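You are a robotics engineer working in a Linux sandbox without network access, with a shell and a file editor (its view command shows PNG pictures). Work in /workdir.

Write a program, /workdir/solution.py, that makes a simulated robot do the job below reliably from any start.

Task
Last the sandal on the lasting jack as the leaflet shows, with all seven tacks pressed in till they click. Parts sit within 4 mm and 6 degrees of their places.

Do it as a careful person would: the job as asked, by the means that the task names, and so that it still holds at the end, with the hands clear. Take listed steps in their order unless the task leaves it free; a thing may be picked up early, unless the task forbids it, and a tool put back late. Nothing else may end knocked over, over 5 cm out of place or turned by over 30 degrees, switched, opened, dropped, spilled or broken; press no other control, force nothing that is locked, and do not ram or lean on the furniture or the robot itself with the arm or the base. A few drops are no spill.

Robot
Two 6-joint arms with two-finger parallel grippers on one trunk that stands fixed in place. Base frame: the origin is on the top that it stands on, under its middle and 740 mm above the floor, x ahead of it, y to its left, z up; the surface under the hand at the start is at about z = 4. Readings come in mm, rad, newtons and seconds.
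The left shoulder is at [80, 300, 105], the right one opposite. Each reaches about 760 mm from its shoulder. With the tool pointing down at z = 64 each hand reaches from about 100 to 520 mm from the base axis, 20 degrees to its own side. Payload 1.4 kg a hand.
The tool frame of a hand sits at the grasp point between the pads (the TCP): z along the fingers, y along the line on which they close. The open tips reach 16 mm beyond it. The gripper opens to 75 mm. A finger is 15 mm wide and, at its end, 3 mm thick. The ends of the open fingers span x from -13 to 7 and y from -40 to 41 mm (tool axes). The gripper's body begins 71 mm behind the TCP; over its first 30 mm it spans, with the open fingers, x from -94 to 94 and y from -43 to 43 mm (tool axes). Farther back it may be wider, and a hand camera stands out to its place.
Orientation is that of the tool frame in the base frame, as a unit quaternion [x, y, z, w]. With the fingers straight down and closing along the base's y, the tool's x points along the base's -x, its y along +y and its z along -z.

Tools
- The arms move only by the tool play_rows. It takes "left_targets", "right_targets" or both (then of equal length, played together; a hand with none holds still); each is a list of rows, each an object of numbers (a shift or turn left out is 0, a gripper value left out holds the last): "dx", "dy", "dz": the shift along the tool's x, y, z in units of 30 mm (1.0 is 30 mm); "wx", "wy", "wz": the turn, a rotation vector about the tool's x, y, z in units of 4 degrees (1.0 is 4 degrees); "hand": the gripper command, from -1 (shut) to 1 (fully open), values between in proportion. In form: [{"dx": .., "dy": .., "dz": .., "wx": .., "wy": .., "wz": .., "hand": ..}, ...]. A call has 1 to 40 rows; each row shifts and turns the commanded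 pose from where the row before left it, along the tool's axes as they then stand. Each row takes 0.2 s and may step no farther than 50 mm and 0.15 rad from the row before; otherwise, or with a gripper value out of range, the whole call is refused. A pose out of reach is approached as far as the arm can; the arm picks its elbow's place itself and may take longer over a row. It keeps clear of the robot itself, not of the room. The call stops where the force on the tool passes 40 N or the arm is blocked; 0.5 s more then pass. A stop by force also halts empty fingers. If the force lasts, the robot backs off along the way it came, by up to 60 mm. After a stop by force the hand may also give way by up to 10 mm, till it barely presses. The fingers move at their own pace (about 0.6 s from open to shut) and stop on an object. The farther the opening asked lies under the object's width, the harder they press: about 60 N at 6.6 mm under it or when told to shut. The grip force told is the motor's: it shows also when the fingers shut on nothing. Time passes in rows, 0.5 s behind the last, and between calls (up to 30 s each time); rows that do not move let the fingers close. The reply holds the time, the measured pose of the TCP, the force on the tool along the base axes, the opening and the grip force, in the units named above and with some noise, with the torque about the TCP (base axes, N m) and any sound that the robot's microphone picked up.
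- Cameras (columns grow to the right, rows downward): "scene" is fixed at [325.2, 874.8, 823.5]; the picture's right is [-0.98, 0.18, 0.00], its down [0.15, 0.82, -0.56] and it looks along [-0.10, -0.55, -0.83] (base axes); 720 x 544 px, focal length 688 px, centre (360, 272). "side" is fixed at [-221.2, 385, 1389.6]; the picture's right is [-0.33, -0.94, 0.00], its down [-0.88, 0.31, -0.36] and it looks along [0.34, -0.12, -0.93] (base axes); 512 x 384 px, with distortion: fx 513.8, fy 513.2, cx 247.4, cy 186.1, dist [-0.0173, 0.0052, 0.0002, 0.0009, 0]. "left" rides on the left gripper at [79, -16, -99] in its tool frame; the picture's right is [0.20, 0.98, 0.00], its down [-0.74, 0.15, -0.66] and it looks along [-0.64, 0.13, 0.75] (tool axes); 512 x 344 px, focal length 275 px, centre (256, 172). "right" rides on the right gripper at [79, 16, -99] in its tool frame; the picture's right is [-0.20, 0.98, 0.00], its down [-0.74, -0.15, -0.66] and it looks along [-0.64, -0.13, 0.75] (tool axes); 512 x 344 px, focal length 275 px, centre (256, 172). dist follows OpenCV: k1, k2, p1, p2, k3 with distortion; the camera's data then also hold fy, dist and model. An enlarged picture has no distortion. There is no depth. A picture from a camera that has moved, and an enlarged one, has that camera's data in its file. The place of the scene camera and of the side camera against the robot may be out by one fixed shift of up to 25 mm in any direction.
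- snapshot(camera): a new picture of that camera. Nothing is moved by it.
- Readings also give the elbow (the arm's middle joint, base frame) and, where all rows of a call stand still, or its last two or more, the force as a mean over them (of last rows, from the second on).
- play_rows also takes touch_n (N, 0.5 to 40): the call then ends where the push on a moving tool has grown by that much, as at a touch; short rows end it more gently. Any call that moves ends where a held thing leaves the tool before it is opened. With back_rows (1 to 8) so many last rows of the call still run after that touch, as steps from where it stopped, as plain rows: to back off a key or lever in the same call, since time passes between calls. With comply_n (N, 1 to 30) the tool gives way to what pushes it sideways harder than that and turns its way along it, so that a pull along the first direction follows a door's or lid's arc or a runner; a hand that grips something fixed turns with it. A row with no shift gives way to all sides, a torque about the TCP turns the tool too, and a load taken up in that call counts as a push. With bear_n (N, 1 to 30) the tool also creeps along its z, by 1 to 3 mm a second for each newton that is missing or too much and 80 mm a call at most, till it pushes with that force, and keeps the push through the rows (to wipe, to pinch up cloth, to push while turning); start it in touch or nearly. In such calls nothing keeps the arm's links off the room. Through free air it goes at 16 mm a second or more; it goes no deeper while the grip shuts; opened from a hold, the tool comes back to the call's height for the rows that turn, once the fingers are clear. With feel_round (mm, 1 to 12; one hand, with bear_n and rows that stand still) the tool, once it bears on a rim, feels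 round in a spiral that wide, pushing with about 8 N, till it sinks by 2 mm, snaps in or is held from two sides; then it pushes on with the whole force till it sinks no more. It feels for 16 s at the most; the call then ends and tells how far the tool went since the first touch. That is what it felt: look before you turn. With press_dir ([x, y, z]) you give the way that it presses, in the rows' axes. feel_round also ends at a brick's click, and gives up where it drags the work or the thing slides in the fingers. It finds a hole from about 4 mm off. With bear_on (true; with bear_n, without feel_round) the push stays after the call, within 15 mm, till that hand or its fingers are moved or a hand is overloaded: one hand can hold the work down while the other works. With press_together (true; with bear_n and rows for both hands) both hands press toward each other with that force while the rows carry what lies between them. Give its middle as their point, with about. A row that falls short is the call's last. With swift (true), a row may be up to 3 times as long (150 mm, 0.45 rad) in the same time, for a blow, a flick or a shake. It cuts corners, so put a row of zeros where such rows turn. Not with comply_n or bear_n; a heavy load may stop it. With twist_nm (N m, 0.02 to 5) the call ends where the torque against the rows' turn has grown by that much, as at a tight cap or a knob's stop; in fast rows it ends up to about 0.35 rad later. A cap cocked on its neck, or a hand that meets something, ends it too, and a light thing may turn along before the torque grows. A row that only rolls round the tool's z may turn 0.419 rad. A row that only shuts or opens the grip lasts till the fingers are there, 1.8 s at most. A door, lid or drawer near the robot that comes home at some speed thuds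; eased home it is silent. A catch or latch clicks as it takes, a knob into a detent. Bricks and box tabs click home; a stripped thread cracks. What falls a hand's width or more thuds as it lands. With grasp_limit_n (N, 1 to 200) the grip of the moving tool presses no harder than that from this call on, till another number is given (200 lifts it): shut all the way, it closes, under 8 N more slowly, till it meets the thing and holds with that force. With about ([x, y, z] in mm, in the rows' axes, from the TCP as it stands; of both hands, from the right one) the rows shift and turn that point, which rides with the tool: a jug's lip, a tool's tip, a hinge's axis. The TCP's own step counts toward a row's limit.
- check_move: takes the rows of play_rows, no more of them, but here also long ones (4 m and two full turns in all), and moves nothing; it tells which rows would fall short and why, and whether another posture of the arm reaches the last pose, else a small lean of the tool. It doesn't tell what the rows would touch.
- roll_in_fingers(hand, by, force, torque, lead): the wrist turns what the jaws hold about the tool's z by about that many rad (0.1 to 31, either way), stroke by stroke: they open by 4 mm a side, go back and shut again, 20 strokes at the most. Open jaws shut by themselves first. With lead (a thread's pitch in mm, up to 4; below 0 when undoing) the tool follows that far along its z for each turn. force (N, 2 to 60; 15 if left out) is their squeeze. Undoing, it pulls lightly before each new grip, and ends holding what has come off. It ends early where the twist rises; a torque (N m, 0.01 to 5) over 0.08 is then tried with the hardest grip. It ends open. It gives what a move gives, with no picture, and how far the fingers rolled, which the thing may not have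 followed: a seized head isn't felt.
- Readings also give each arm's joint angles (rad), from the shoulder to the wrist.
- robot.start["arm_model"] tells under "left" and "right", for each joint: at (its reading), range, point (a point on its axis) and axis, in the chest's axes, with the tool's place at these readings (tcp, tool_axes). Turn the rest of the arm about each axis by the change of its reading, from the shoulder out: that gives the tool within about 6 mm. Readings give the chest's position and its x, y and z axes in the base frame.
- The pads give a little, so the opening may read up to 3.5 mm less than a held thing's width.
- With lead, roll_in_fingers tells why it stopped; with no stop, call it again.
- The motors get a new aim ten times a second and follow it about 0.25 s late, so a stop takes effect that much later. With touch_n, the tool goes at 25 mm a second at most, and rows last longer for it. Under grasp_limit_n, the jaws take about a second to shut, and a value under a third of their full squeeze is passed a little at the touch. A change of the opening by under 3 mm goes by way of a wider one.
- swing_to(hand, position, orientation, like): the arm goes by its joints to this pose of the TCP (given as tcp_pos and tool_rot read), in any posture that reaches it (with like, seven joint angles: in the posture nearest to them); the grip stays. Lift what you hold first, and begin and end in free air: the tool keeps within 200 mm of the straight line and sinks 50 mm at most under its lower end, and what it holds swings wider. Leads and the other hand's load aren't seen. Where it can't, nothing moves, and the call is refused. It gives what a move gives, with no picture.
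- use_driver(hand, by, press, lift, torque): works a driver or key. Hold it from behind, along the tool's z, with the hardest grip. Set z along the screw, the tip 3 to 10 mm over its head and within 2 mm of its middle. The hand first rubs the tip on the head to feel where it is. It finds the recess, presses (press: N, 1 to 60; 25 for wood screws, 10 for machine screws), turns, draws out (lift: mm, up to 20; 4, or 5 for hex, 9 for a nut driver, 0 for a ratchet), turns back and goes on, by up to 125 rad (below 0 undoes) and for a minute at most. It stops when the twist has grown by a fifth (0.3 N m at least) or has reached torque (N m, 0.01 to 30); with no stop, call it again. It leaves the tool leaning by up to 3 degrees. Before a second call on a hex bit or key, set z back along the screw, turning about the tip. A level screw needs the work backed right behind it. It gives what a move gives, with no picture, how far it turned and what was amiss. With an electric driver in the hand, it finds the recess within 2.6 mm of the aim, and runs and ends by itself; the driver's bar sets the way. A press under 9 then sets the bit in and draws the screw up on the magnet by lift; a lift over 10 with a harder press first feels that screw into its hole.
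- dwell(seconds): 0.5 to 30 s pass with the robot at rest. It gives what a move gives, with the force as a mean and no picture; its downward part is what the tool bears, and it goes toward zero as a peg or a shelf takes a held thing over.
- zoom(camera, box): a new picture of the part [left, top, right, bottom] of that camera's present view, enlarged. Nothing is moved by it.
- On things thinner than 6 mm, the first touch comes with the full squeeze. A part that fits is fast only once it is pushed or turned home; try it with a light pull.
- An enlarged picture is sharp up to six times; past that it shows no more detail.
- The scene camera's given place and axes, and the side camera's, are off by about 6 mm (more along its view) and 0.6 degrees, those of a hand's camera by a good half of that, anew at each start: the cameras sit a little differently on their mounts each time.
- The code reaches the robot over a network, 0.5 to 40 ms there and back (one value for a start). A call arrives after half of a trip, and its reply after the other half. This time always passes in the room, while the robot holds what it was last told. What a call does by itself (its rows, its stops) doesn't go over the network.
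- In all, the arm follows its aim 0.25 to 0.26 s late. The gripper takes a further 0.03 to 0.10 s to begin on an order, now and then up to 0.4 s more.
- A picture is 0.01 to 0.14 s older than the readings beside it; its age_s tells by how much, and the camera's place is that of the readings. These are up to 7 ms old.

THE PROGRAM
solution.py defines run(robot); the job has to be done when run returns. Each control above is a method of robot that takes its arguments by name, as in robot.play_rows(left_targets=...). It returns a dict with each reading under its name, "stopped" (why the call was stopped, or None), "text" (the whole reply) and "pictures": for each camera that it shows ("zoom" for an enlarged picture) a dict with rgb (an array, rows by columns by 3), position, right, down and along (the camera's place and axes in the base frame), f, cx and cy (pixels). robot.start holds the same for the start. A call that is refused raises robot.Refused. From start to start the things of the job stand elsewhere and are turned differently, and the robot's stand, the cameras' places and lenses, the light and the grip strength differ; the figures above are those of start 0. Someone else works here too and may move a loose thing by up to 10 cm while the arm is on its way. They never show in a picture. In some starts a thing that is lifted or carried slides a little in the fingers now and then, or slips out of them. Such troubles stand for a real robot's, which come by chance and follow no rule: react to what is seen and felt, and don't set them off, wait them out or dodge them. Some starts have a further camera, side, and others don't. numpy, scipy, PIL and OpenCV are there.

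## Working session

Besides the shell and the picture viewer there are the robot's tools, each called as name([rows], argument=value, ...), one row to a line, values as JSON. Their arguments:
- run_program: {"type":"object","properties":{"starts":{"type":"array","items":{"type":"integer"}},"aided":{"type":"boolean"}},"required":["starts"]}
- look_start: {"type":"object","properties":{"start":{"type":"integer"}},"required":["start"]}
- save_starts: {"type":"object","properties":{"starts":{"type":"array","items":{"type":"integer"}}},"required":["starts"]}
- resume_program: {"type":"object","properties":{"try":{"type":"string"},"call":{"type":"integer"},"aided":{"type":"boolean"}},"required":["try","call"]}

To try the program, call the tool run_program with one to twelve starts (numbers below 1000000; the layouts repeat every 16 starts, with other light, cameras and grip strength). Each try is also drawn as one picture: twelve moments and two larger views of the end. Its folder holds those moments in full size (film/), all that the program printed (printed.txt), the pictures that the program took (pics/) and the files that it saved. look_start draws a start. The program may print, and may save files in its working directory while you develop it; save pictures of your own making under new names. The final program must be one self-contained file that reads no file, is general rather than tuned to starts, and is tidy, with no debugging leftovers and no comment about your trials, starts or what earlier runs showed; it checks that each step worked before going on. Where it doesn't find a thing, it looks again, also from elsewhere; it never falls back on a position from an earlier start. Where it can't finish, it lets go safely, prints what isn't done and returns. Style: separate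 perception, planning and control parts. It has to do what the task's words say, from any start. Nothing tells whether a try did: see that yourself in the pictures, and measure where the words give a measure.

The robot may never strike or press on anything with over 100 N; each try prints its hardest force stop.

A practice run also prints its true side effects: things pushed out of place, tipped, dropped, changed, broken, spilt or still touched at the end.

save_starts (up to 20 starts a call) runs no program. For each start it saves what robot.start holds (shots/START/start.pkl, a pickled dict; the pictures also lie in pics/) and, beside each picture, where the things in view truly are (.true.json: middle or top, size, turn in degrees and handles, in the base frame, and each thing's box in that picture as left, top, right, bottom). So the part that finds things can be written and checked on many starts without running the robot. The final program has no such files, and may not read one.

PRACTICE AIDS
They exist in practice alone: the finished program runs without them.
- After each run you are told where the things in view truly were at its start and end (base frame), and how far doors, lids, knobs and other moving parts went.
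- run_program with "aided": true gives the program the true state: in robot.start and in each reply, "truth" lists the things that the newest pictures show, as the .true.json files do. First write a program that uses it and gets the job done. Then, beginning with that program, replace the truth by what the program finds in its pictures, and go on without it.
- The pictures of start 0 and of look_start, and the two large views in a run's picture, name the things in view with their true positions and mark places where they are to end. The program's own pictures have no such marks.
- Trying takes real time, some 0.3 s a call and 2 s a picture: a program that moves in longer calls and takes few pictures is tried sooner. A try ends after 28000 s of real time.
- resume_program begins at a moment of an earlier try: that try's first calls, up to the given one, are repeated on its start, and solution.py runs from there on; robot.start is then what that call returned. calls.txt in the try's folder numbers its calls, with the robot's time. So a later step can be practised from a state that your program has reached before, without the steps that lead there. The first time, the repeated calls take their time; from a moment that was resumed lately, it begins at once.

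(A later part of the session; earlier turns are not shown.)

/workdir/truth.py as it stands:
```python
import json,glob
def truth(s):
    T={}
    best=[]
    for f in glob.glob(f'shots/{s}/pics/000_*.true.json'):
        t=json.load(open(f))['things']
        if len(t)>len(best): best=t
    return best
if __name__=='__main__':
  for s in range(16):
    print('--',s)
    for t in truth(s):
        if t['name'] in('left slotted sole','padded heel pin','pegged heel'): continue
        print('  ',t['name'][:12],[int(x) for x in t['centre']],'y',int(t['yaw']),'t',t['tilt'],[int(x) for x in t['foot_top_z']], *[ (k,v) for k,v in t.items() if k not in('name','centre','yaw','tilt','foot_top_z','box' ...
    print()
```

View /workdir/pics/a.png

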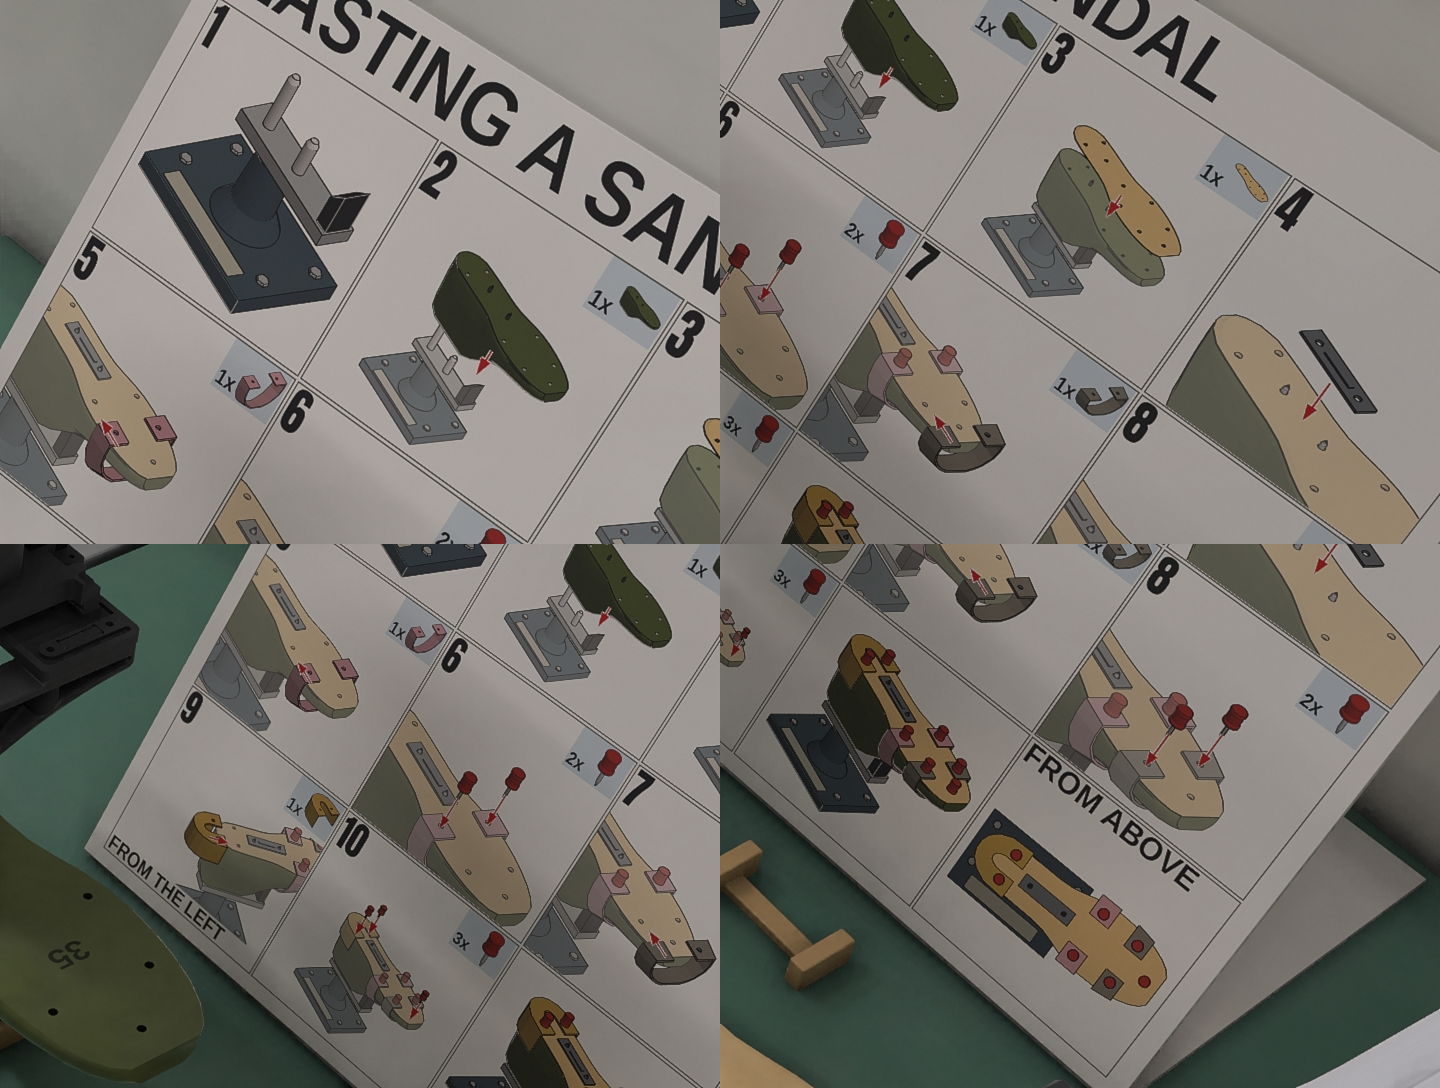

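View /workdir/pics/b.png

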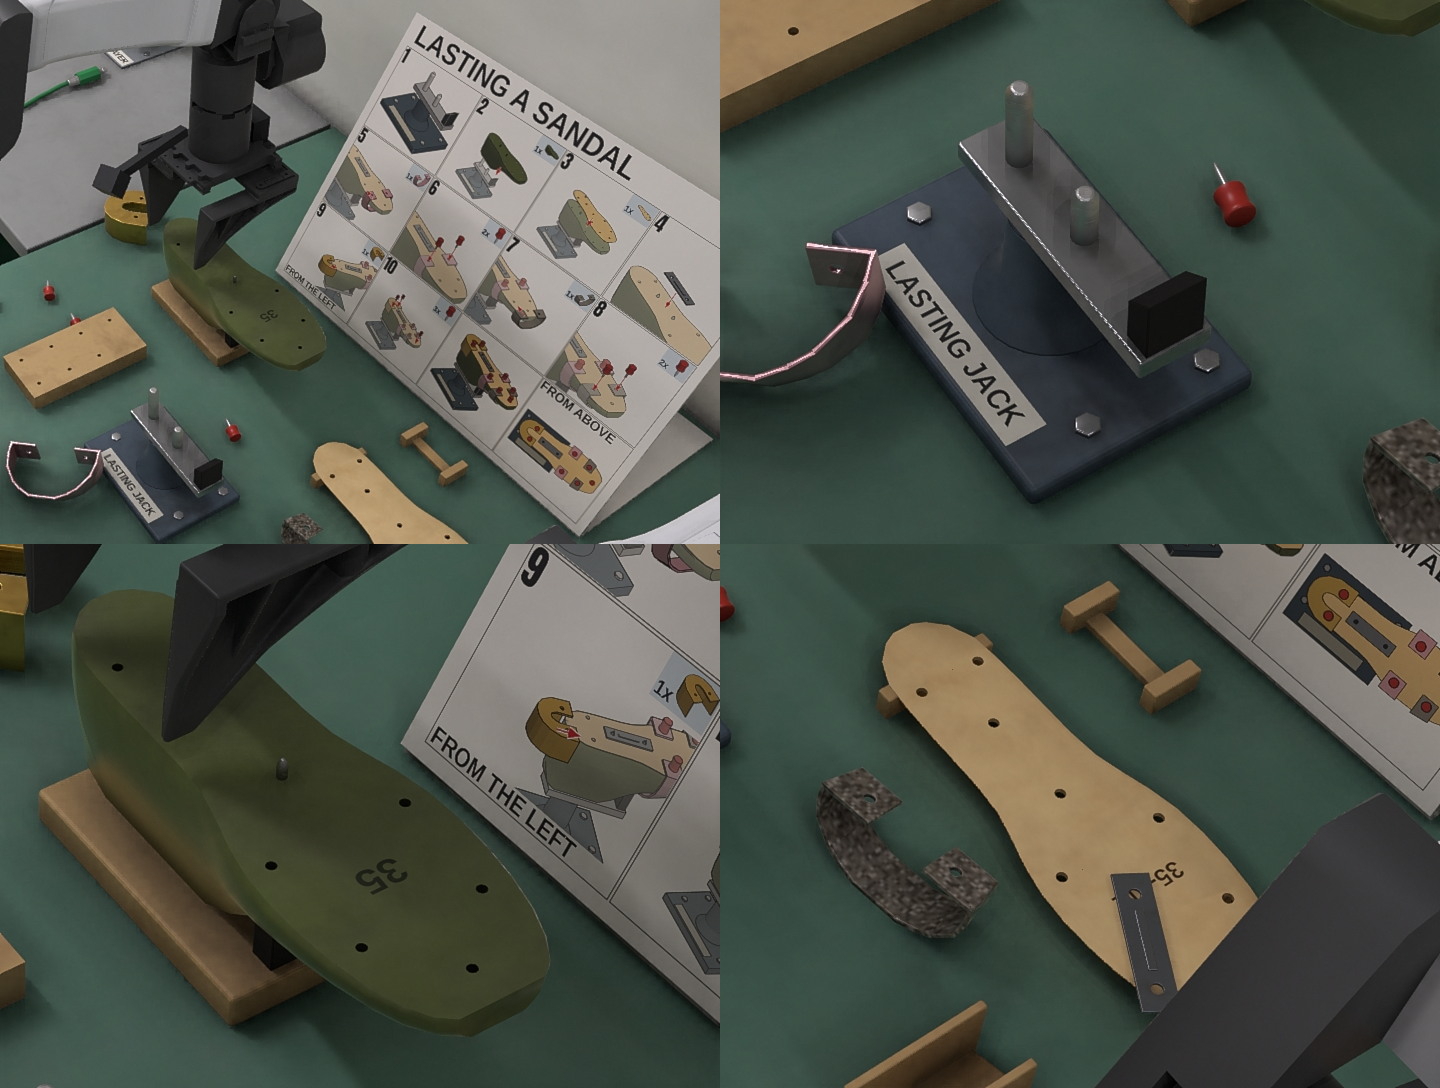

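```bash
cd /workdir
cat > solution.py <<'E'
import numpy as np, time
from scipy.spatial.transform import Rotation as Rot
def run(robot):
    t0=time.time()
    def show(tag,r):
        print(tag,r['time'],r['left_tcp_pos'],np.round(Rot.from_quat(r['left_tool_rot']).as_euler('xyz',degrees=True),1),r['left_joint angles'],r['left_ft_force'],r['left_opening'],r['stopped'],list(r['pictures']) if 'pictures' in r else None, round(time.time()-t0,1))
    show('s',robot.start)
    r=robot.play_rows(left_targets=[{}]); show('0',r); print(r['text'])
    r=robot.play_rows(left_targets=[{}]); show('0',r)
    r=robot.play_rows(left_targets=[{'dz':-1}]*2); show('up60',r)
    for i in range(3):
        r=robot.play_rows(left_targets=[{}]); show('0',r)
    r=robot.play_rows(left_targets=[{'dx':1}]*3); show('x-90',r)
    r=robot.dwell(seconds=1); show('dwell',r)
    for i in range(8):
        r=robot.play_rows(left_targets=[{'dy':0.5/30}]); show('y.5',r)
    for i in range(8):
        r=robot.play_rows(left_targets=[{'dy':-1/30}]); show('y-1',r)
    for i in range(8):
        r=robot.play_rows(left_targets=[{'dx':-1/30}]); show('x+1',r)
    for i in range(8):
        r=robot.play_rows(left_targets=[{'dz':1/30}]); show('z-1',r)
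    print(robot.check_move(left_targets=[{'dx':10}]))
    print([a for a in dir(robot)])
E
```

```text
(no output)
```

run_program(starts=[6])

```text
start 6: the program ran to its end; ended at 30 s after 41 calls; force stops 0; side effects: none; picture: runs/004_start6/film.png
truly, at the start (base frame, mm): flat-soled last middle [423.0, 127.0, 56.0], turned -90.0 degrees; punched insole middle [413.0, -143.0, 15.0], turned -90.0 degrees; short shank middle [333.0, -18.0, 1.0], turned -94.0 degrees; pink vamp strap middle [292.0, -116.0, 14.0], turned 157.0 degrees; glitter toe band middle [247.0, -94.0, 16.0], turned -119.0 degrees; gold heel piece middle [126.0, 201.0, 14.0], turned -40.0 degrees; lasting tack middle [491.0, 29.0, 6.0], turned -154.0 degrees; lasting tack middle [175.0, 60.0, 6.0], turned -174.0 degrees; lasting tack middle [86.0, -80.0, 6.0], turned -27.0 degrees; lasting tack middle [348.0, 113.0, 6.0], turned 103.0 degrees; lasting tack middle [265.0, 315.0, 6.0], turned 150.0 degrees; lasting tack middle [464.0, 275.0, 6.0], turned 139.0 degrees; lasting tack middle [117.0, 114.0, 6.0], turned -50.0 degrees; jewel stud middle [438.0, -394.0, 22.0], turned 0.0 degrees; bent shank middle [258.0, -372.0, 35.0], turned 0.0 degrees; tall silver strap middle [470.0, -462.0, 34.0], turned 0.0 degrees
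truly, at the end (base frame, mm): flat-soled last middle [423.0, 127.0, 56.0], turned -90.0 degrees; punched insole middle [413.0, -143.0, 15.0], turned -90.0 degrees; short shank middle [333.0, -18.0, 1.0], turned -94.0 degrees; pink vamp strap middle [292.0, -116.0, 14.0], turned 157.0 degrees; glitter toe band middle [247.0, -94.0, 16.0], turned -119.0 degrees; gold heel piece middle [126.0, 201.0, 14.0], turned -40.0 degrees; lasting tack middle [491.0, 29.0, 6.0], turned -154.0 degrees; lasting tack middle [175.0, 60.0, 6.0], turned -174.0 degrees; lasting tack middle [86.0, -80.0, 6.0], turned -27.0 degrees; lasting tack middle [348.0, 113.0, 6.0], turned 103.0 degrees; lasting tack middle [265.0, 315.0, 6.0], turned 150.0 degrees; lasting tack middle [464.0, 275.0, 6.0], turned 139.0 degrees; lasting tack middle [117.0, 114.0, 6.0], turned -50.0 degrees; jewel stud middle [438.0, -394.0, 22.0], turned 0.0 degrees; bent shank middle [258.0, -372.0, 35.0], turned 0.0 degrees; tall silver strap middle [470.0, -462.0, 34.0], turned 0.0 degrees
 1.0, -1.1] 75.0 None [] 20.1
x+1 22.1 [313.1, 292.9, 149.9] [-179.7   -0.7  180. ] [0.021, 0.11, 0.0, 1.613, 1.431, 1.566, 0.021] [0.0, 0.1, -0.4] 75.0 None [] 20.6
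x+1 22.9 [313.1, 292.9, 150.2] [-179.7   -0.7  180. ] [0.021, 0.11, 0.0, 1.611, 1.433, 1.566, 0.021] [-3.4, 0.0, -1.5] 75.0 None [] 21.1
x+1 23.6 [315.4, 292.2, 150.8] [-179.7   -0.5 -179.9] [0.023, 0.115, 0.0, 1.602, 1.431, 1.566, 0.023] [-1.2, 0.7, 0.6] 75.0 None [] 21.7
x+1 24.3 [317.1, 292.8, 150.7] [-179.7   -0.5 -179.9] [0.021, 0.12, 0.0, 1.597, 1.433, 1.566, 0.023] [-1.3, -0.5, -1.1] 75.0 None [] 22.2
z-1 25.0 [317.3, 292.8, 150.6] [-179.7   -0.3 -179.9] [0.021, 0.12, 0.0, 1.597, 1.431, 1.566, 0.023] [0.2, 0.2, 0.7] 75.0 None [] 22.8
z-1 25.7 [317.3, 292.8, 150.6] [-179.7   -0.3 -179.9] [0.021, 0.12, 0.0, 1.597, 1.431, 1.566, 0.023] [-0.8, -0.4, 0.1] 75.0 None [] 23.4
z-1 26.5 [316.8, 293.0, 150.1] [-179.7   -0.5 -179.8] [0.021, 0.12, 0.0, 1.6, 1.429, 1.566, 0.023] [-0.3, -0.2, 0.3] 75.0 None [] 24.4
z-1 27.2 [316.9, 293.1, 148.6] [-179.7   -0.5 -179.8] [0.019, 0.12, 0.0, 1.606, 1.424, 1.566, 0.023] [2.4, 0.2, 2.6] 75.0 None [] 25.0
z-1 27.9 [317.2, 293.0, 147.4] [-179.7   -0.5 -179.9] [0.021, 0.12, 0.0, 1.611, 1.419, 1.566, 0.023] [0.7, -0.6, 0.0] 75.0 None [] 25.5
z-1 28.6 [316.5, 292.9, 145.1] [-179.7   -0.7 -179.8] [0.021, 0.12, 0.0, 1.62, 1.414, 1.566, 0.023] [0.1, -0.8, 0.0] 75.0 None [] 26.0
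z-1 29.3 [316.3, 292.6, 144.0] [-179.7   -0.7 -179.9] [0.021, 0.12, 0.0, 1.625, 1.408, 1.566, 0.023] [1.4, 0.5, 0.7] 75.0 None [] 26.5
z-1 30.1 [316.2, 292.7, 142.5] [-179.7   -0.7 -179.9] [0.023, 0.12, 0.0, 1.63, 1.403, 1.566, 0.023] [0.7, -1.0, 0.2] 75.0 None [] 27.2
{'stopped': None, 'text': 'left hand would fall short: row 1 (row 1: joint 4 at its end (1 is at the shoulder); short by 134.0 mm and 0.0 rad; no clear posture reaches the last pose from here)', 'left hand would fall short': 'row 1 (row 1: joint 4 at its end (1 is at the shoulder); short by 134.0 mm and 0.0 rad; no clear posture reaches the last pose from here)', 'pictures': {}}
['Refused', '__class__', '__delattr__', '__dict__', '__dir__', '__doc__', '__eq__', '__firstlineno__', '__format__', '__ge__', '__getattr__', '__getattribute__', '__getstate__', '__gt__', '__hash__', '__init__', '__init_subclass__', '__le__', '__lt__', '__module__', '__ne__', '__new__', '__reduce__', '__reduce_ex__', '__repr__', '__setattr__', '__sizeof__', '__static_attributes__', '__str__', '__subclasshook__', '__weakref__', '_answer', '_n', 'start']
```

```bash
cd /workdir; cat runs/004*/printed.txt | head -40
```

```text
s 0.0 [399.3, 296.6, 127.7] [-179.8   -0.7 -179.9] [0.007, 0.452, 0.0, 1.262, 1.442, 1.566, 0.009] [-0.1, 0.3, -0.7] 75.0 None ['scene', 'right', 'left', 'side'] 0.0
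0 0.8 [399.4, 296.4, 127.7] [-179.7   -0.7 -179.9] [0.007, 0.452, 0.0, 1.262, 1.44, 1.566, 0.009] [-0.6, -0.4, 1.1] 75.0 None [] 0.7
time: 0.8
left_tcp_pos: [399.4, 296.4, 127.7]
left_tool_rot: [-0.001, 1.0, -0.003, -0.006]
left_ft_force: [-0.6, -0.4, 1.1]
left_mean force: [0.26, 0.16, -0.25]
left_wrist_torque: [0.02, -0.02, -0.02]
left_opening: 75.0
left_gripper_force: 0.0
left_joint angles: [0.007, 0.452, 0.0, 1.262, 1.44, 1.566, 0.009]
left_elbow: [194.5, 300.9, 341.5]
right_tcp_pos: [397.1, -296.4, 121.0]
right_tool_rot: [0.0, 1.0, 0.004, -0.011]
right_ft_force: [0.2, 0.5, -0.3]
right_mean force: [-0.29, 0.15, 0.34]
right_wrist_torque: [0.03, 0.01, -0.02]
right_opening: 75.2
right_gripper_force: 0.2
right_joint angles: [0.007, 0.45, 0.0, 1.293, 1.422, 1.564, 0.005]
right_elbow: [196.3, -299.6, 342.5]
left joints allow a turn about the tool's z of: [2.094, -2.094]
chest position: [0.0, -0.1, 104.9]
chest axes: [[1.0, 0.0, 0.0], [0.0, 1.0, 0.0], [0.0, 0.0, 1.0]]
0 1.5 [399.4, 296.4, 127.7] [-179.7   -0.7 -179.9] [0.007, 0.452, 0.0, 1.262, 1.44, 1.566, 0.009] [0.8, -0.2, -0.3] 75.0 None [] 1.3
up60 2.2 [400.8, 297.2, 151.3] [-179.7    0.2 -179.9] [0.005, 0.457, 0.0, 1.154, 1.527, 1.566, 0.007] [-2.0, -0.3, -2.5] 75.0 None [] 2.0
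0 2.9 [401.3, 296.5, 150.8] [-179.7    0.2 -179.9] [0.007, 0.457, 0.0, 1.155, 1.524, 1.566, 0.009] [-1.4, -0.1, 0.1] 75.0 None [] 2.6
0 3.6 [401.3, 296.5, 150.8] [-179.7    0.2 -179.9] [0.007, 0.457, 0.0, 1.155, 1.524, 1.566, 0.009] [-0.2, -0.4, -0.7] 75.0 None [] 3.2
0 4.4 [401.3, 296.5, 150.8] [-179.7    0.2 -179.9] [0.007, 0.457, 0.0, 1.155, 1.524, 1.566, 0.009] [0.0, -0.6, -0.3] 75.0 None [] 3.7
x-90 5.5 [308.7, 296.3, 151.2] [-179.7   -1.   180. ] [0.01, 0.098, 0.0, 1.623, 1.438, 1.566, 0.009] [4.1, 0.4, 1.9] 75.0 None [] 4.6
dwell 7.0 [308.3, 297.1, 150.6] [-179.8   -1.3 -179.9] [0.007, 0.098, 0.0, 1.623, 1.44, 1.566, 0.009] [0.4, -0.5, 0.5] 75.0 None [] 6.3
y.5 7.7 [308.2, 297.5, 150.6] [-179.8   -1.3 -179.8] [0.005, 0.098, 0.0, 1.623, 1.44, 1.566, 0.009] [1.3, 0.8, 0.3] 75.0 None [] 6.9
y.5 8.4 [308.2, 297.5, 150.6] [-179.8   -1.3 -179.8] [0.005, 0.098, 0.0, 1.623, 1.44, 1.566, 0.009] [0.7, 0.3, 0.8] 75.0 None [] 7.5
y.5 9.2 [308.2, 297.5, 150.0] [-179.8   -1.1 -179.8] [0.005, 0.098, 0.0, 1.628, 1.436, 1.566, 0.009] [0.3, 0.7, 0.2] 75.0 None [] 8.1
y.5 9.9 [308.1, 297.5, 150.0] [-179.8   -1.3 -179.8] [0.005, 0.098, 0.0, 1.628, 1.436, 1.566, 0.009] [0.9, -0.2, 1.0] 75.0 None [] 8.7
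y.5 10.6 [308.1, 297.5, 150.0] [-179.8   -1.3 -179.8] [0.005, 0.098, 0.0, 1.628, 1.436, 1.566, 0.009] [1.4, -0.6, 0.0] 75.0 None [] 9.4
y.5 11.3 [307.8, 298.2, 150.0] [-179.8   -1.  -179.8] [0.003, 0.094, 0.0, 1.63, 1.435, 1.566, 0.007] [1.5, -0.7, 0.8] 75.0 None [] 10.5
y.5 12.1 [307.8, 298.3, 150.0] [-179.8   -1.  -179.8] [0.002, 0.094, 0.0, 1.63, 1.435, 1.566, 0.005] [-0.8, -0.8, 0.0] 75.0 None [] 11.1
y.5 12.8 [308.2, 299.8, 150.1] [-179.8   -1.  -179.8] [-0.003, 0.094, 0.0, 1.63, 1.435, 1.567, 0.002] [1.3, -0.8, 0.0] 75.0 None [] 11.7
y-1 13.5 [308.2, 299.4, 150.1] [-179.8   -1.  -179.8] [-0.002, 0.094, 0.0, 1.63, 1.435, 1.567, 0.002] [-0.9, -0.2, -0.5] 75.0 None [] 12.3
```

```bash
cd /workdir; sed -n 41,54p runs/004*/printed.txt | cut -c1-150
```

```text
y-1 14.2 [308.0, 298.6, 150.0] [-179.7   -1.   180. ] [0.003, 0.094, 0.0, 1.63, 1.435, 1.566, 0.003] [-0.2, -0.6, -0.7] 75.0 None [] 12.9
y-1 14.9 [308.0, 298.2, 150.0] [-179.7   -1.  -179.9] [0.003, 0.094, 0.0, 1.63, 1.435, 1.566, 0.005] [-0.3, 0.4, 0.1] 75.0 None [] 13.4
y-1 15.7 [308.4, 297.7, 150.2] [-179.7   -0.9 -179.9] [0.007, 0.094, 0.0, 1.63, 1.431, 1.566, 0.007] [0.4, 0.0, 1.0] 75.0 None [] 14.1
y-1 16.4 [308.1, 296.0, 150.2] [-179.7   -0.9  180. ] [0.01, 0.094, 0.0, 1.63, 1.433, 1.566, 0.01] [-0.4, 0.2, -0.4] 75.0 None [] 15.2
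y-1 17.1 [308.2, 295.5, 150.1] [-179.7   -0.9  180. ] [0.012, 0.094, 0.0, 1.63, 1.433, 1.566, 0.012] [-1.1, -0.2, -1.2] 75.0 None [] 15.8
y-1 17.8 [308.7, 294.5, 150.0] [-179.7   -0.8  180. ] [0.016, 0.094, 0.0, 1.63, 1.431, 1.566, 0.016] [0.5, 0.8, 0.8] 75.0 None [] 16.5
y-1 18.5 [308.4, 293.3, 149.9] [-179.7   -0.9  180. ] [0.019, 0.094, 0.0, 1.63, 1.431, 1.566, 0.019] [-1.6, 0.0, -0.4] 75.0 None [] 17.1
x+1 19.2 [310.0, 292.8, 151.0] [-179.7   -0.6  180. ] [0.021, 0.096, 0.0, 1.623, 1.433, 1.566, 0.021] [-0.8, 0.8, -1.4] 75.0 None [] 17.7
x+1 20.0 [311.1, 293.6, 150.8] [-179.7   -0.6 -179.9] [0.019, 0.101, 0.0, 1.62, 1.433, 1.566, 0.021] [-3.4, -0.4, -2.3] 75.0 None [] 18.3
x+1 20.7 [311.7, 293.0, 150.9] [-179.7   -0.6 -179.9] [0.021, 0.103, 0.0, 1.616, 1.433, 1.566, 0.021] [-1.5, 1.0, -0.8] 75.0 None [] 18.9
x+1 21.4 [312.7, 293.1, 151.0] [-179.7   -0.5  180. ] [0.021, 0.106, 0.0, 1.613, 1.433, 1.566, 0.021] [-0.9, 1.0, -1.1] 75.0 None [] 20.1
x+1 22.1 [313.1, 292.9, 149.9] [-179.7   -0.7  180. ] [0.021, 0.11, 0.0, 1.613, 1.431, 1.566, 0.021] [0.0, 0.1, -0.4] 75.0 None [] 20.6
x+1 22.9 [313.1, 292.9, 150.2] [-179.7   -0.7  180. ] [0.021, 0.11, 0.0, 1.611, 1.433, 1.566, 0.021] [-3.4, 0.0, -1.5] 75.0 None [] 21.1
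x+1 23.6 [315.4, 292.2, 150.8] [-179.7   -0.5 -179.9] [0.023, 0.115, 0.0, 1.602, 1.431, 1.566, 0.023] [-1.2, 0.7, 0.6] 75.0 None [] 21.7
```

```bash
mkdir -p /workdir/src; cd /workdir; cat > src/a_geom.py <<'E'
import itertools
import math

import cv2
import numpy as np
from scipy import ndimage
from scipy.optimize import least_squares
from scipy.spatial import ConvexHull, cKDTree
from scipy.spatial.transform import Rotation

# ======================================================================
# Geometry: poses are 4x4 matrices, lengths are mm
# ======================================================================

X, Y, Z = np.eye(3)
DEG = math.pi / 180


def unit(v):
    v = np.asarray(v, float)
    return v / np.maximum(np.linalg.norm(v, axis=-1, keepdims=True), 1e-12)


def rot(vector):
    return cv2.Rodrigues(np.asarray(vector, float).reshape(3, 1))[0]


def rotvec(matrix):
    return Rotation.from_matrix(matrix[..., :3, :3]).as_rotvec()


def pose(position=(0, 0, 0), rotation=None):
    T = np.eye(4)
    T[:3, 3] = position
    if rotation is not None:
        T[:3, :3] = rotation
    return T


def twist(v):
    """The pose given by a shift v[:3] and a rotation vector v[3:]."""
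    return pose(v[:3], rot(v[3:6]))


def inv(T):
    return pose(-T[:3, :3].T @ T[:3, 3], T[:3, :3].T)


def apply(T, points):
    return np.asarray(points, float) @ T[:3, :3].T + T[:3, 3]


def shifted(T, by):
    return pose(T[:3, 3] + by, T[:3, :3])


def turned_about(T, point, vector):
    R = rot(vector)
    return pose(point - R @ point, R) @ T


def frame_zy(position, z, y):
    """The pose with this z axis whose y axis is nearest to y."""
    z = unit(z)
    x = unit(np.cross(y, z))
    return pose(position, np.column_stack([x, np.cross(z, x), z]))


def gap(A, B):
    """Distance (mm) and angle (rad) between two poses."""
    cosine = (np.trace(A[:3, :3].T @ B[:3, :3]) - 1) / 2
    return np.linalg.norm(A[:3, 3] - B[:3, 3]), math.acos(min(1.0, max(-1.0, cosine)))


def blend(A, B, share):
    turn = rotvec(B[:3, :3] @ A[:3, :3].T)
    return pose(A[:3, 3] + share * (B[:3, 3] - A[:3, 3]), rot(share * turn) @ A[:3, :3])


def axis_rotations(axis, angles):
    """Rotation matrices about one axis for an array of angles."""
    K = np.cross(np.eye(3), axis)
    s, c = np.sin(angles)[..., None, None], np.cos(angles)[..., None, None]
    return np.eye(3) + s * K + (1 - c) * (K @ K)


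class Kinematics:
    """One arm's joints, from the model that the robot tells at the start."""

    JOINTS = [0, 1, 3, 4, 5, 6]

    def __init__(self, model, chest):
        self.at = np.array(model["at"])[self.JOINTS]
        self.low, self.high = np.array(model["range"])[self.JOINTS].T
        self.points = np.array(model["point"])[self.JOINTS] + chest
        self.axes = unit(np.array(model["axis"])[self.JOINTS])
        axes = Rotation.from_matrix(np.array(model["tool_axes"]).T).as_matrix()
        self.tool = pose(np.array(model["tcp"]) + chest, axes)
        p, a = self.points, self.axes
        self.base = p[0]
        wrist = p[5] + a[5] * np.dot(p[4] - p[5], a[5])
        self.wrist_in_tool = apply(inv(self.tool), wrist)
        self.ahead = unit(np.cross(a[1], Z))
        flat = [np.array([np.dot(v - p[0], self.ahead), v[2]]) for v in (p[1], p[2], p[3], wrist)]
        self.shoulder = flat[0]
        links = np.diff(flat, axis=0)
        self.lengths = np.linalg.norm(links, axis=1)
        self.slopes = np.arctan2(links[:, 0], links[:, 1])

    def frames(self, q):
        """How each link has moved from the model's posture: (..., 6, 4, 4)."""
        q = np.asarray(q, float)
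        out = np.zeros(q.shape[:-1] + (6, 4, 4))
        T = np.eye(4)
        for j in range(6):
            step = np.zeros(q.shape[:-1] + (4, 4))
            R = axis_rotations(self.axes[j], q[..., j] - self.at[j])
            step[..., :3, :3], step[..., 3, 3] = R, 1
            step[..., :3, 3] = self.points[j] - R @ self.points[j]
            T = T @ step
            out[..., j, :, :] = T
        return out

    def forward(self, q):
        return self.frames(q)[..., 5, :, :] @ self.tool

    def joint_lines(self, q):
        """A point on each joint's axis, the axes, and the tool's pose."""
        F = self.frames(q)
        points = np.einsum("...jab,jb->...ja", F[..., :3, :3], self.points) + F[..., :3, 3]
        axes = np.einsum("...jab,jb->...ja", F[..., :3, :3], self.axes)
        return points, axes, F[..., 5, :, :] @ self.tool

    def jacobian(self, q):
        points, axes, T = self.joint_lines(q)
        return np.vstack([np.cross(axes, T[:3, 3] - points).T, axes.T])

    def inverse(self, T):
        """Elbow-up joint angles for tool poses (..., 4, 4); NaN where out of reach."""
        R = T[..., :3, :3]
        wrist = R @ self.wrist_in_tool + T[..., :3, 3]
        flat = wrist - self.base
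        yaw = np.arctan2(flat @ np.cross(Z, self.ahead), flat @ self.ahead)
        basis = np.column_stack([self.ahead, np.cross(Z, self.ahead), Z])
        rest = np.swapaxes(axis_rotations(Z, yaw), -1, -2) @ R @ self.tool[:3, :3].T
        along = rest @ self.tool[:3, 2] @ basis
        own = self.tool[:3, 2] @ basis
        side = np.arcsin(np.clip(along[..., 1], -1, 1)) - math.asin(own[1])
        pitch = np.arctan2(-along[..., 0], -along[..., 2]) - math.atan2(-own[0], -own[2])
        swing = side * np.sign(np.cross(self.axes[4], self.tool[:3, 2]) @ basis[:, 1])
        done = axis_rotations(self.axes[1], pitch) @ axis_rotations(self.axes[4], swing)
        spin = np.swapaxes(done, -1, -2) @ rest @ self.tool[:3, 0]
        roll = np.arctan2(spin @ np.cross(self.axes[5], self.tool[:3, 0]), spin @ self.tool[:3, 0])
        upper, fore, hand = self.lengths
        r = np.hypot(flat[..., 0], flat[..., 1]) - hand * np.sin(self.slopes[2] + pitch) - self.shoulder[0]
        z = wrist[..., 2] - hand * np.cos(self.slopes[2] + pitch) - self.shoulder[1]
        with np.errstate(invalid="ignore"):
            bend = np.arccos((r * r + z * z - upper ** 2 - fore ** 2) / (2 * upper * fore))
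        lift = np.arctan2(r, z) - np.arctan2(fore * np.sin(bend), upper + fore * np.cos(bend))
        d2, d3 = lift - self.slopes[0], bend - (self.slopes[1] - self.slopes[0])
        return self.at + np.stack([yaw * self.axes[0][2], d2, d3, pitch - d2 - d3, swing, roll], -1)

    def margin(self, q):
        """How far (rad) the nearest joint is from its end; negative beyond it or out of reach."""
        room = np.minimum(q - self.low, self.high - q).min(-1)
        return np.where(np.isnan(room), -9.0, room)
E
python - <<'E'
import pickle
exec(open('src/a_geom.py').read())
for s in (0,6):
  d=pickle.load(open(f'shots/{s}/start.pkl','rb'))
  for h in('left','right'):
    k=Kinematics(d['arm_model'][h],np.array([0,0,105.]))
    print(k.wrist_in_tool,k.lengths,k.shoulder,k.slopes-[k.at[1],k.at[1]+k.at[2],k.at[1:4].sum()])
    rng=np.random.default_rng(0)
    q=rng.uniform([-1.5,-.5,.5,-1.5,.3,-2],[1.5,1,2.5,1.5,2.8,2],(1000,6))
    T=k.forward(q); q2=k.inverse(T)
    e=np.abs(q2-q).max(1); print(np.percentile(e,[50,80,90,99]))
    if s==6 and h=='left': print(k.forward([0.021, 0.12, 1.63, 1.403, 1.566, 0.023])[:3,3],k.forward([0.007, 0.452, 1.262, 1.442, 1.566, 0.009])[:3,3])
E
```

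```text
[-4.39795535e+01  5.91621578e-02 -1.66250464e+02] [264.00681808 252.21691044  74.01773121] [ 20.00091588 105.        ] [ 4.18501353e-05 -2.40382934e-01 -6.28274854e+00]
[1.88305550e-04 3.15341261e-04 7.22143496e-04 6.28329847e+00]
[-4.40068433e+01 -8.82584435e-02 -1.66295700e+02] [263.99428606 252.28850515  73.95758194] [ 20.00089109 105.        ] [-1.08090319e-04 -2.40427115e-01 -6.28300622e+00]
[2.11274560e-04 3.85337523e-04 7.80683242e-04 6.28334554e+00]
[-4.40181117e+01 -2.98496625e-02 -1.66322946e+02] [264.05575161 252.21811345  74.02855481] [ 20.00090998 105.        ] [-2.27443425e-04 -2.40151998e-01 -6.28343300e+00]
[1.76099226e-04 2.98353511e-04 5.85583183e-04 6.28325017e+00]
[316.47403641 292.77538958 142.70071433] [398.83291979 296.40516819 127.29050429]
[-4.39785122e+01 -8.47652300e-02 -1.66314998e+02] [264.01784004 252.20541213  73.93398458] [ 20.00024 105.     ] [ 5.80174415e-06 -2.40259904e-01 -6.28377952e+00]
[1.96749884e-04 3.45619383e-04 7.52998771e-04 6.28329638e+00]
```

```bash
cd /workdir; python - <<'E'
s=open('src/a_geom.py').read()
s=s.replace("        return self.at + np.stack([yaw * self.axes[0][2], d2, d3, pitch - d2 - d3, swing, roll], -1)",
"""        d4 = (pitch - d2 - d3 + self.at[3] + math.pi) % (2 * math.pi) - math.pi - self.at[3]
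        return self.at + np.stack([yaw * self.axes[0][2], d2, d3, d4, swing, roll], -1)""")
open('src/a_geom.py','w').write(s)
E
mkdir -p exp; cat > exp/base.py <<'E'

import pickle, time
class XArm:
    def __init__(s, robot, name, log):
        s.r, s.n, s.log = robot, name, log
        s.k = Kinematics(robot.start["arm_model"][name], np.array([0,0,105.]))
        s.take(robot.start); s.cmd = s.T.copy()
    def take(s, r):
        s.last=r
        s.q = np.array(r[s.n+"_joint angles"])[Kinematics.JOINTS]
        s.T = pose(r[s.n+"_tcp_pos"], Rotation.from_quat(r[s.n+"_tool_rot"]).as_matrix())
    def rows(s, poses):
        out=[]
        for P in poses:
            D = inv(s.cmd) @ P; w = rotvec(D)/(4*DEG); d = D[:3,3]/30
            out.append(dict(dx=d[0],dy=d[1],dz=d[2],wx=w[0],wy=w[1],wz=w[2])); s.cmd = P
        return [{k:float(v) for k,v in r.items()} for r in out]
    def play(s, rows, **kw):
        for i in range(0,len(rows),40):
            r = s.r.play_rows(**{s.n+"_targets":rows[i:i+40]}, **kw); s.take(r)
            if r['stopped']: print('STOP',r['stopped'])
            if 'short' in r['text']: print([l for l in r['text'].split('\n') if 'short' in l])
        return r
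    def joints(s, q, hand=None):
        q0 = s.k.inverse(s.cmd)
        P = s.k.forward(q0+np.linspace(0,1,50)[:,None]*(q-q0))
        g = np.array([gap(a,b) for a,b in zip(P[:-1],P[1:])])
        n = int(max(g[:,0].max()*49/48, g[:,1].max()*49/0.145))+1
        rows = s.rows(list(s.k.forward(q0+np.linspace(0,1,n+1)[1:,None]*(q-q0))))
        if hand is not None: rows[0]['hand']=hand
        return s.play(rows)
    def line(s, T, step=45, hand=None, **kw):
        d,a = gap(s.cmd,T); n=int(max(d/step,a/0.14))+1
        A=s.cmd.copy()
        rows=s.rows([blend(A,T,(i+1)/n) for i in range(n)])
        if hand is not None: rows[0]['hand']=hand
        return s.play(rows, **kw)
    def shot(s, tag, box=None, cam=None):
        cam=cam or s.n
        r = s.r.snapshot(camera=cam) if box is None else s.r.zoom(camera=cam, box=[float(b) for b in box])
        p = r['pictures'][cam if box is None else 'zoom']
        s.log.append(dict(tag=tag, arm=s.n, cam=cam, q=s.q.copy(), T=s.T.copy(), cmd=s.cmd.copy(), pic=p, opening=s.last[s.n+'_opening'], truth=r.get('truth')))
        return p
def campose(p):
    return pose(p['position'], Rotation.from_matrix(np.column_stack([p['right'],p['down'],p['along']])).as_matrix())
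E
cat > exp/e1.py <<'E'

def run(robot):
    log=[]; t0=time.time()
    A={h:XArm(robot,h,log) for h in ('left','right')}
    rng=np.random.default_rng(1)
    park=np.array([-0.5,0.1,1.4,1.0,1.57,0])
    for h in A: A[h].joints(park)
    for h,sg in (('left',1),('right',-1)):
        a=A[h]
        C=inv(pose(robot.start[h+'_tcp_pos'], Rotation.from_quat(robot.start[h+'_tool_rot']).as_matrix()))@campose(robot.start['pictures'][h])
        qs=[]
        while len(qs)<22:
            q=rng.uniform([-0.2,-0.6,0.7,-0.5,0.8,-1.8],[1.3,0.9,2.2,1.45,2.3,1.8])
            T=a.k.forward(q); c=T@C
            if not(190<T[2,3]<330 and T[0,3]<470 and T[0,3]>170 and sg*T[1,3]>-120 and c[2,3]>230 and c[2,2]<-0.6): continue
            g=c[:3,3]-c[:3,2]*c[2,3]/c[2,2]
            if not(300<g[0]<520 and -150<g[1]<150): continue
            qs.append(q)
        cur=park
        while qs:
            i=int(np.argmin([np.abs(q-cur).max() for q in qs])); cur=qs.pop(i)
            a.joints(cur); a.play([{}]); a.shot('v')
            print(h,np.round(cur,2),np.round(a.q-cur,3),np.round(a.T[:3,3]-a.cmd[:3,3],1),a.last['time'],round(time.time()-t0))
        a.joints(park)
    a.shot('scene',cam='scene'); a.shot('side',cam='side')
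    pickle.dump(log,open('log.pkl','wb'))
E
cat src/a_geom.py exp/base.py exp/e1.py > solution.py
```

```text
(no output)
```

run_program(starts=[6,22])

```text
start 6: the program ran to its end; ended at 129 s after 138 calls; force stops 0; side effects: none; picture: runs/005_start6/film.png
truly, at the start (base frame, mm): flat-soled last middle [423.0, 127.0, 56.0], turned -90.0 degrees; punched insole middle [413.0, -143.0, 15.0], turned -90.0 degrees; short shank middle [333.0, -18.0, 1.0], turned -94.0 degrees; pink vamp strap middle [292.0, -116.0, 14.0], turned 157.0 degrees; glitter toe band middle [247.0, -94.0, 16.0], turned -119.0 degrees; gold heel piece middle [126.0, 201.0, 14.0], turned -40.0 degrees; lasting tack middle [491.0, 29.0, 6.0], turned -154.0 degrees; lasting tack middle [175.0, 60.0, 6.0], turned -174.0 degrees; lasting tack middle [86.0, -80.0, 6.0], turned -27.0 degrees; lasting tack middle [348.0, 113.0, 6.0], turned 103.0 degrees; lasting tack middle [265.0, 315.0, 6.0], turned 150.0 degrees; lasting tack middle [464.0, 275.0, 6.0], turned 139.0 degrees; lasting tack middle [117.0, 114.0, 6.0], turned -50.0 degrees; jewel stud middle [438.0, -394.0, 22.0], turned 0.0 degrees; bent shank middle [258.0, -372.0, 35.0], turned 0.0 degrees; tall silver strap middle [470.0, -462.0, 34.0], turned 0.0 degrees
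truly, at the end (base frame, mm): flat-soled last middle [423.0, 127.0, 56.0], turned -90.0 degrees; punched insole middle [413.0, -143.0, 15.0], turned -90.0 degrees; short shank middle [333.0, -18.0, 1.0], turned -94.0 degrees; pink vamp strap middle [292.0, -116.0, 14.0], turned 157.0 degrees; glitter toe band middle [247.0, -94.0, 16.0], turned -119.0 degrees; gold heel piece middle [126.0, 201.0, 14.0], turned -40.0 degrees; lasting tack middle [491.0, 29.0, 6.0], turned -154.0 degrees; lasting tack middle [175.0, 60.0, 6.0], turned -174.0 degrees; lasting tack middle [86.0, -80.0, 6.0], turned -27.0 degrees; lasting tack middle [348.0, 113.0, 6.0], turned 103.0 degrees; lasting tack middle [265.0, 315.0, 6.0], turned 150.0 degrees; lasting tack middle [464.0, 275.0, 6.0], turned 139.0 degrees; lasting tack middle [117.0, 114.0, 6.0], turned -50.0 degrees; tall silver strap middle [470.0, -462.0, 34.0], turned 0.0 degrees; padded heel pin middle [498.0, -546.0, 33.0], turned 0.0 degrees; left footbed middle [311.0, -454.0, 33.0], turned 0.0 degrees
4  0.003] [ 2.4 -3.6  1.6] 58.2 75
right [0.55 0.38 1.18 1.36 0.99 0.39] [ 0.005  0.006 -0.012 -0.001  0.008  0.002] [ 1.8  1.5 -0.3] 75.5 95
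right [ 0.67 -0.08  1.73  1.12  0.82  0.92] [ 0.003  0.003  0.006 -0.013  0.006  0.005] [ 1.1  1.8 -2.7] 77.4 97
right [ 0.57 -0.37  1.94  1.23  0.99  1.04] [ 0.007 -0.001 -0.004 -0.008 -0.005  0.006] [-0.6  2.4  2.5] 79.3 100
right [ 0.56 -0.45  1.81  1.34  1.18  0.81] [ 0.001  0.004 -0.001 -0.    -0.001  0.004] [-0.2  0.8 -0.9] 81.1 102
right [ 0.4  -0.56  2.12  0.87  0.85  1.22] [ 0.005  0.003 -0.007  0.003  0.003  0.002] [0.4 0.7 1. ] 83.5 105
right [ 0.35 -0.21  2.08  0.55  0.93  1.35] [ 0.01  -0.007  0.013 -0.01   0.     0.005] [-3.7  2.1 -2.1] 85.4 108
right [ 0.28 -0.41  2.16  0.96  0.97  1.77] [-0.008  0.003 -0.008  0.006 -0.003 -0.008] [ 1.1 -1.1  1.7] 87.8 111
right [ 0.78 -0.09  1.65  1.13  1.31  1.65] [-0.007 -0.001 -0.    -0.001 -0.006 -0.002] [ 1.3 -0.6  0.6] 90.2 113
right [ 0.53 -0.04  1.43  1.21  0.83  1.48] [ 0.001  0.004 -0.003 -0.003  0.005  0.008] [ 1.5  1.1 -0.6] 92.1 115
right [0.18 0.02 1.53 1.38 0.83 1.65] [ 0.009 -0.007  0.003 -0.017  0.004  0.007] [-0.3  2.8  1.3] 94.3 119
right [0.28 0.24 1.07 1.41 1.14 1.75] [-0.001 -0.004  0.005 -0.002 -0.002 -0.006] [-0.6 -0.4  0.2] 96.2 121
right [0.59 0.47 0.88 1.33 0.93 1.51] [-0.001 -0.012  0.021 -0.009  0.002  0.002] [-0.7 -1.6 -1.5] 98.5 124
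right [0.79 0.53 1.04 1.44 0.97 1.17] [-0.005 -0.001 -0.019  0.008 -0.001  0.004] [ 2.1 -0.2  5.7] 100.6 127
right [0.62 0.29 1.04 1.4  1.39 1.62] [-0.001 -0.002  0.012 -0.005 -0.001 -0.005] [-0.1 -0.5 -2.5] 103.0 130
right [0.65 0.2  1.64 0.78 0.81 1.76] [-0.005  0.016 -0.018  0.01  -0.001 -0.002] [ 3.6  0.4 -1. ] 105.3 133
right [ 1.03 -0.07  1.84  1.43  2.29 -0.93] [-0.007  0.001  0.    -0.014 -0.006 -0.008] [ 1.8  0.9 -1.8] 111.8 139
right [ 0.84 -0.27  1.91  1.3   1.99 -1.09] [ 0.002  0.005 -0.005  0.001  0.006  0.   ] [1.  0.7 0.7] 113.7 141
right [ 0.83  0.08  1.62  1.    2.16 -1.35] [ 0.01  -0.005 -0.003  0.016  0.001  0.014] [-3.9  0.8  1.3] 115.7 144
right [ 0.97  0.3   1.36  0.97  2.24 -1.72] [-0.    -0.001 -0.009  0.006 -0.001  0.002] [ 0.2 -0.1  2.2] 117.9 147
right [ 0.89  0.43  1.18  1.3   2.02 -1.4 ] [ 0.001 -0.002 -0.005  0.001  0.001 -0.005] [0.7 0.9 2.5] 120.0 150
right [ 0.99  0.14  1.27  1.4   2.15 -1.15] [-0.003  0.009 -0.007 -0.005 -0.01  -0.005] [ 1.8  2.8 -1.9] 121.8 152
right [ 1.04 -0.4   1.74  1.31  2.1  -1.69] [-0.004 -0.004  0.005 -0.003  0.    -0.001] [ 0.9 -1.1  0.2] 123.9 155

start 22: the program ran to its end; ended at 128 s after 138 calls; force stops 0; side effects: none; picture: runs/005_start22/film.png
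truly, at the start (base frame, mm): flat-soled last middle [423.0, 127.0, 56.0], turned -90.0 degrees; punched insole middle [413.0, -143.0, 15.0], turned -90.0 degrees; short shank middle [333.0, -18.0, 1.0], turned -94.0 degrees; pink vamp strap middle [292.0, -116.0, 14.0], turned 157.0 degrees; glitter toe band middle [247.0, -94.0, 16.0], turned -119.0 degrees; gold heel piece middle [126.0, 201.0, 14.0], turned -40.0 degrees; lasting tack middle [491.0, 29.0, 6.0], turned -154.0 degrees; lasting tack middle [175.0, 60.0, 6.0], turned -174.0 degrees; lasting tack middle [86.0, -80.0, 6.0], turned -27.0 degrees; lasting tack middle [348.0, 113.0, 6.0], turned 103.0 degrees; lasting tack middle [265.0, 315.0, 6.0], turned 150.0 degrees; lasting tack middle [464.0, 275.0, 6.0], turned 139.0 degrees; lasting tack middle [117.0, 114.0, 6.0], turned -50.0 degrees; jewel stud middle [438.0, -394.0, 22.0], turned 0.0 degrees; bent shank middle [258.0, -372.0, 35.0], turned 0.0 degrees; tall silver strap middle [470.0, -462.0, 34.0], turned 0.0 degrees
truly, at the end (base frame, mm): flat-soled last middle [423.0, 127.0, 56.0], turned -90.0 degrees; punched insole middle [413.0, -143.0, 15.0], turned -90.0 degrees; short shank middle [333.0, -18.0, 1.0], turned -94.0 degrees; pink vamp strap middle [292.0, -116.0, 14.0], turned 157.0 degrees; glitter toe band middle [247.0, -94.0, 16.0], turned -119.0 degrees; gold heel piece middle [126.0, 201.0, 14.0], turned -40.0 degrees; lasting tack middle [491.0, 29.0, 6.0], turned -154.0 degrees; lasting tack middle [175.0, 60.0, 6.0], turned -174.0 degrees; lasting tack middle [86.0, -80.0, 6.0], turned -27.0 degrees; lasting tack middle [348.0, 113.0, 6.0], turned 103.0 degrees; lasting tack middle [265.0, 315.0, 6.0], turned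 150.0 degrees; lasting tack middle [464.0, 275.0, 6.0], turned 139.0 degrees; lasting tack middle [117.0, 114.0, 6.0], turned -50.0 degrees; tall silver strap middle [470.0, -462.0, 34.0], turned 0.0 degrees; padded heel pin middle [498.0, -546.0, 33.0], turned 0.0 degrees; left footbed middle [311.0, -454.0, 33.0], turned 0.0 degrees
.006] [ 0.3  0.6 -2.7] 58.7 74
right [0.55 0.38 1.18 1.36 0.99 0.39] [-0.002  0.012 -0.008 -0.002  0.004 -0.007] [ 3.9  0.1 -2.7] 75.3 92
right [ 0.67 -0.08  1.73  1.12  0.82  0.92] [-0.004  0.012 -0.004  0.001  0.002 -0.007] [ 2.7  0.2 -2.5] 77.2 95
right [ 0.57 -0.37  1.94  1.23  0.99  1.04] [ 0.016 -0.005  0.008 -0.02   0.004  0.011] [-1.2  2.9 -0.9] 79.0 98
right [ 0.56 -0.45  1.81  1.34  1.18  0.81] [ 0.015 -0.004  0.013 -0.01   0.004  0.018] [-1.8  1.7 -2.9] 80.9 100
right [ 0.4  -0.56  2.12  0.87  0.85  1.22] [ 0.001  0.002 -0.005  0.006  0.001 -0.003] [-0.3 -0.2 -0.1] 83.2 103
right [ 0.35 -0.21  2.08  0.55  0.93  1.35] [ 0.017 -0.009 -0.008  0.009  0.008  0.007] [-3.9  3.4  3.6] 85.0 106
right [ 0.28 -0.41  2.16  0.96  0.97  1.77] [ 0.008  0.012 -0.015 -0.004  0.001  0.001] [2.5 2.8 2.6] 87.3 109
right [ 0.78 -0.09  1.65  1.13  1.31  1.65] [-0.001 -0.001  0.005 -0.01  -0.002  0.003] [ 0.7  0.9 -0.1] 89.6 112
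right [ 0.53 -0.04  1.43  1.21  0.83  1.48] [ 0.001  0.004  0.002 -0.009  0.007  0.001] [ 2.5  1.  -2. ] 91.4 114
right [0.18 0.02 1.53 1.38 0.83 1.65] [ 0.004  0.007 -0.004 -0.013  0.     0.003] [ 2.8  1.5 -0.5] 93.7 117
right [0.28 0.24 1.07 1.41 1.14 1.75] [ 0.002  0.001  0.003 -0.006 -0.     0.003] [ 0.5  0.8 -0.6] 95.6 120
right [0.59 0.47 0.88 1.33 0.93 1.51] [ 0.002  0.012 -0.022  0.01   0.007  0.003] [1.2 1.3 0.4] 97.8 123
right [0.62 0.29 1.04 1.4  1.39 1.62] [ 0.006  0.005  0.007 -0.013  0.     0.004] [ 0.8  3.7 -2.9] 99.9 125
right [0.65 0.2  1.64 0.78 0.81 1.76] [ 0.     0.012 -0.011  0.005  0.003  0.001] [ 1.8  1.6 -1.5] 102.4 128
right [ 0.84 -0.27  1.91  1.3   1.99 -1.09] [ 0.003  0.01  -0.01   0.001 -0.003  0.01 ] [1.1 2.9 0.5] 108.4 134
right [ 0.83  0.08  1.62  1.    2.16 -1.35] [ 0.008 -0.008  0.016  0.    -0.001  0.009] [-4.1  0.  -2.4] 110.5 137
right [ 0.98 -0.11  1.84  0.9   1.87 -1.44] [ 0.     0.007  0.002 -0.002  0.002  0.001] [ 0.6  0.4 -2.6] 112.5 140
right [ 0.64 -0.4   1.91  0.92  1.93 -1.54] [ 0.013  0.001 -0.002  0.002  0.007  0.01 ] [-1.2  2.6  0.3] 114.6 143
right [ 1.04 -0.4   1.74  1.31  2.1  -1.69] [-0.004  0.005  0.001 -0.009 -0.007 -0.004] [ 1.4  2.1 -1.2] 116.9 146
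right [ 0.99  0.14  1.27  1.4   2.15 -1.15] [ 0.006  0.007 -0.012  0.012  0.002  0.003] [-1.4  1.9  0.8] 119.0 149
right [ 0.89  0.43  1.18  1.3   2.02 -1.4 ] [ 0.001  0.003 -0.017  0.015  0.002  0.003] [-0.3  0.2  3.4] 120.8 152
right [ 0.97  0.3   1.36  0.97  2.24 -1.72] [-0.     0.008 -0.014  0.022 -0.003  0.011] [-0.6 -1.  -1.6] 122.9 155
```

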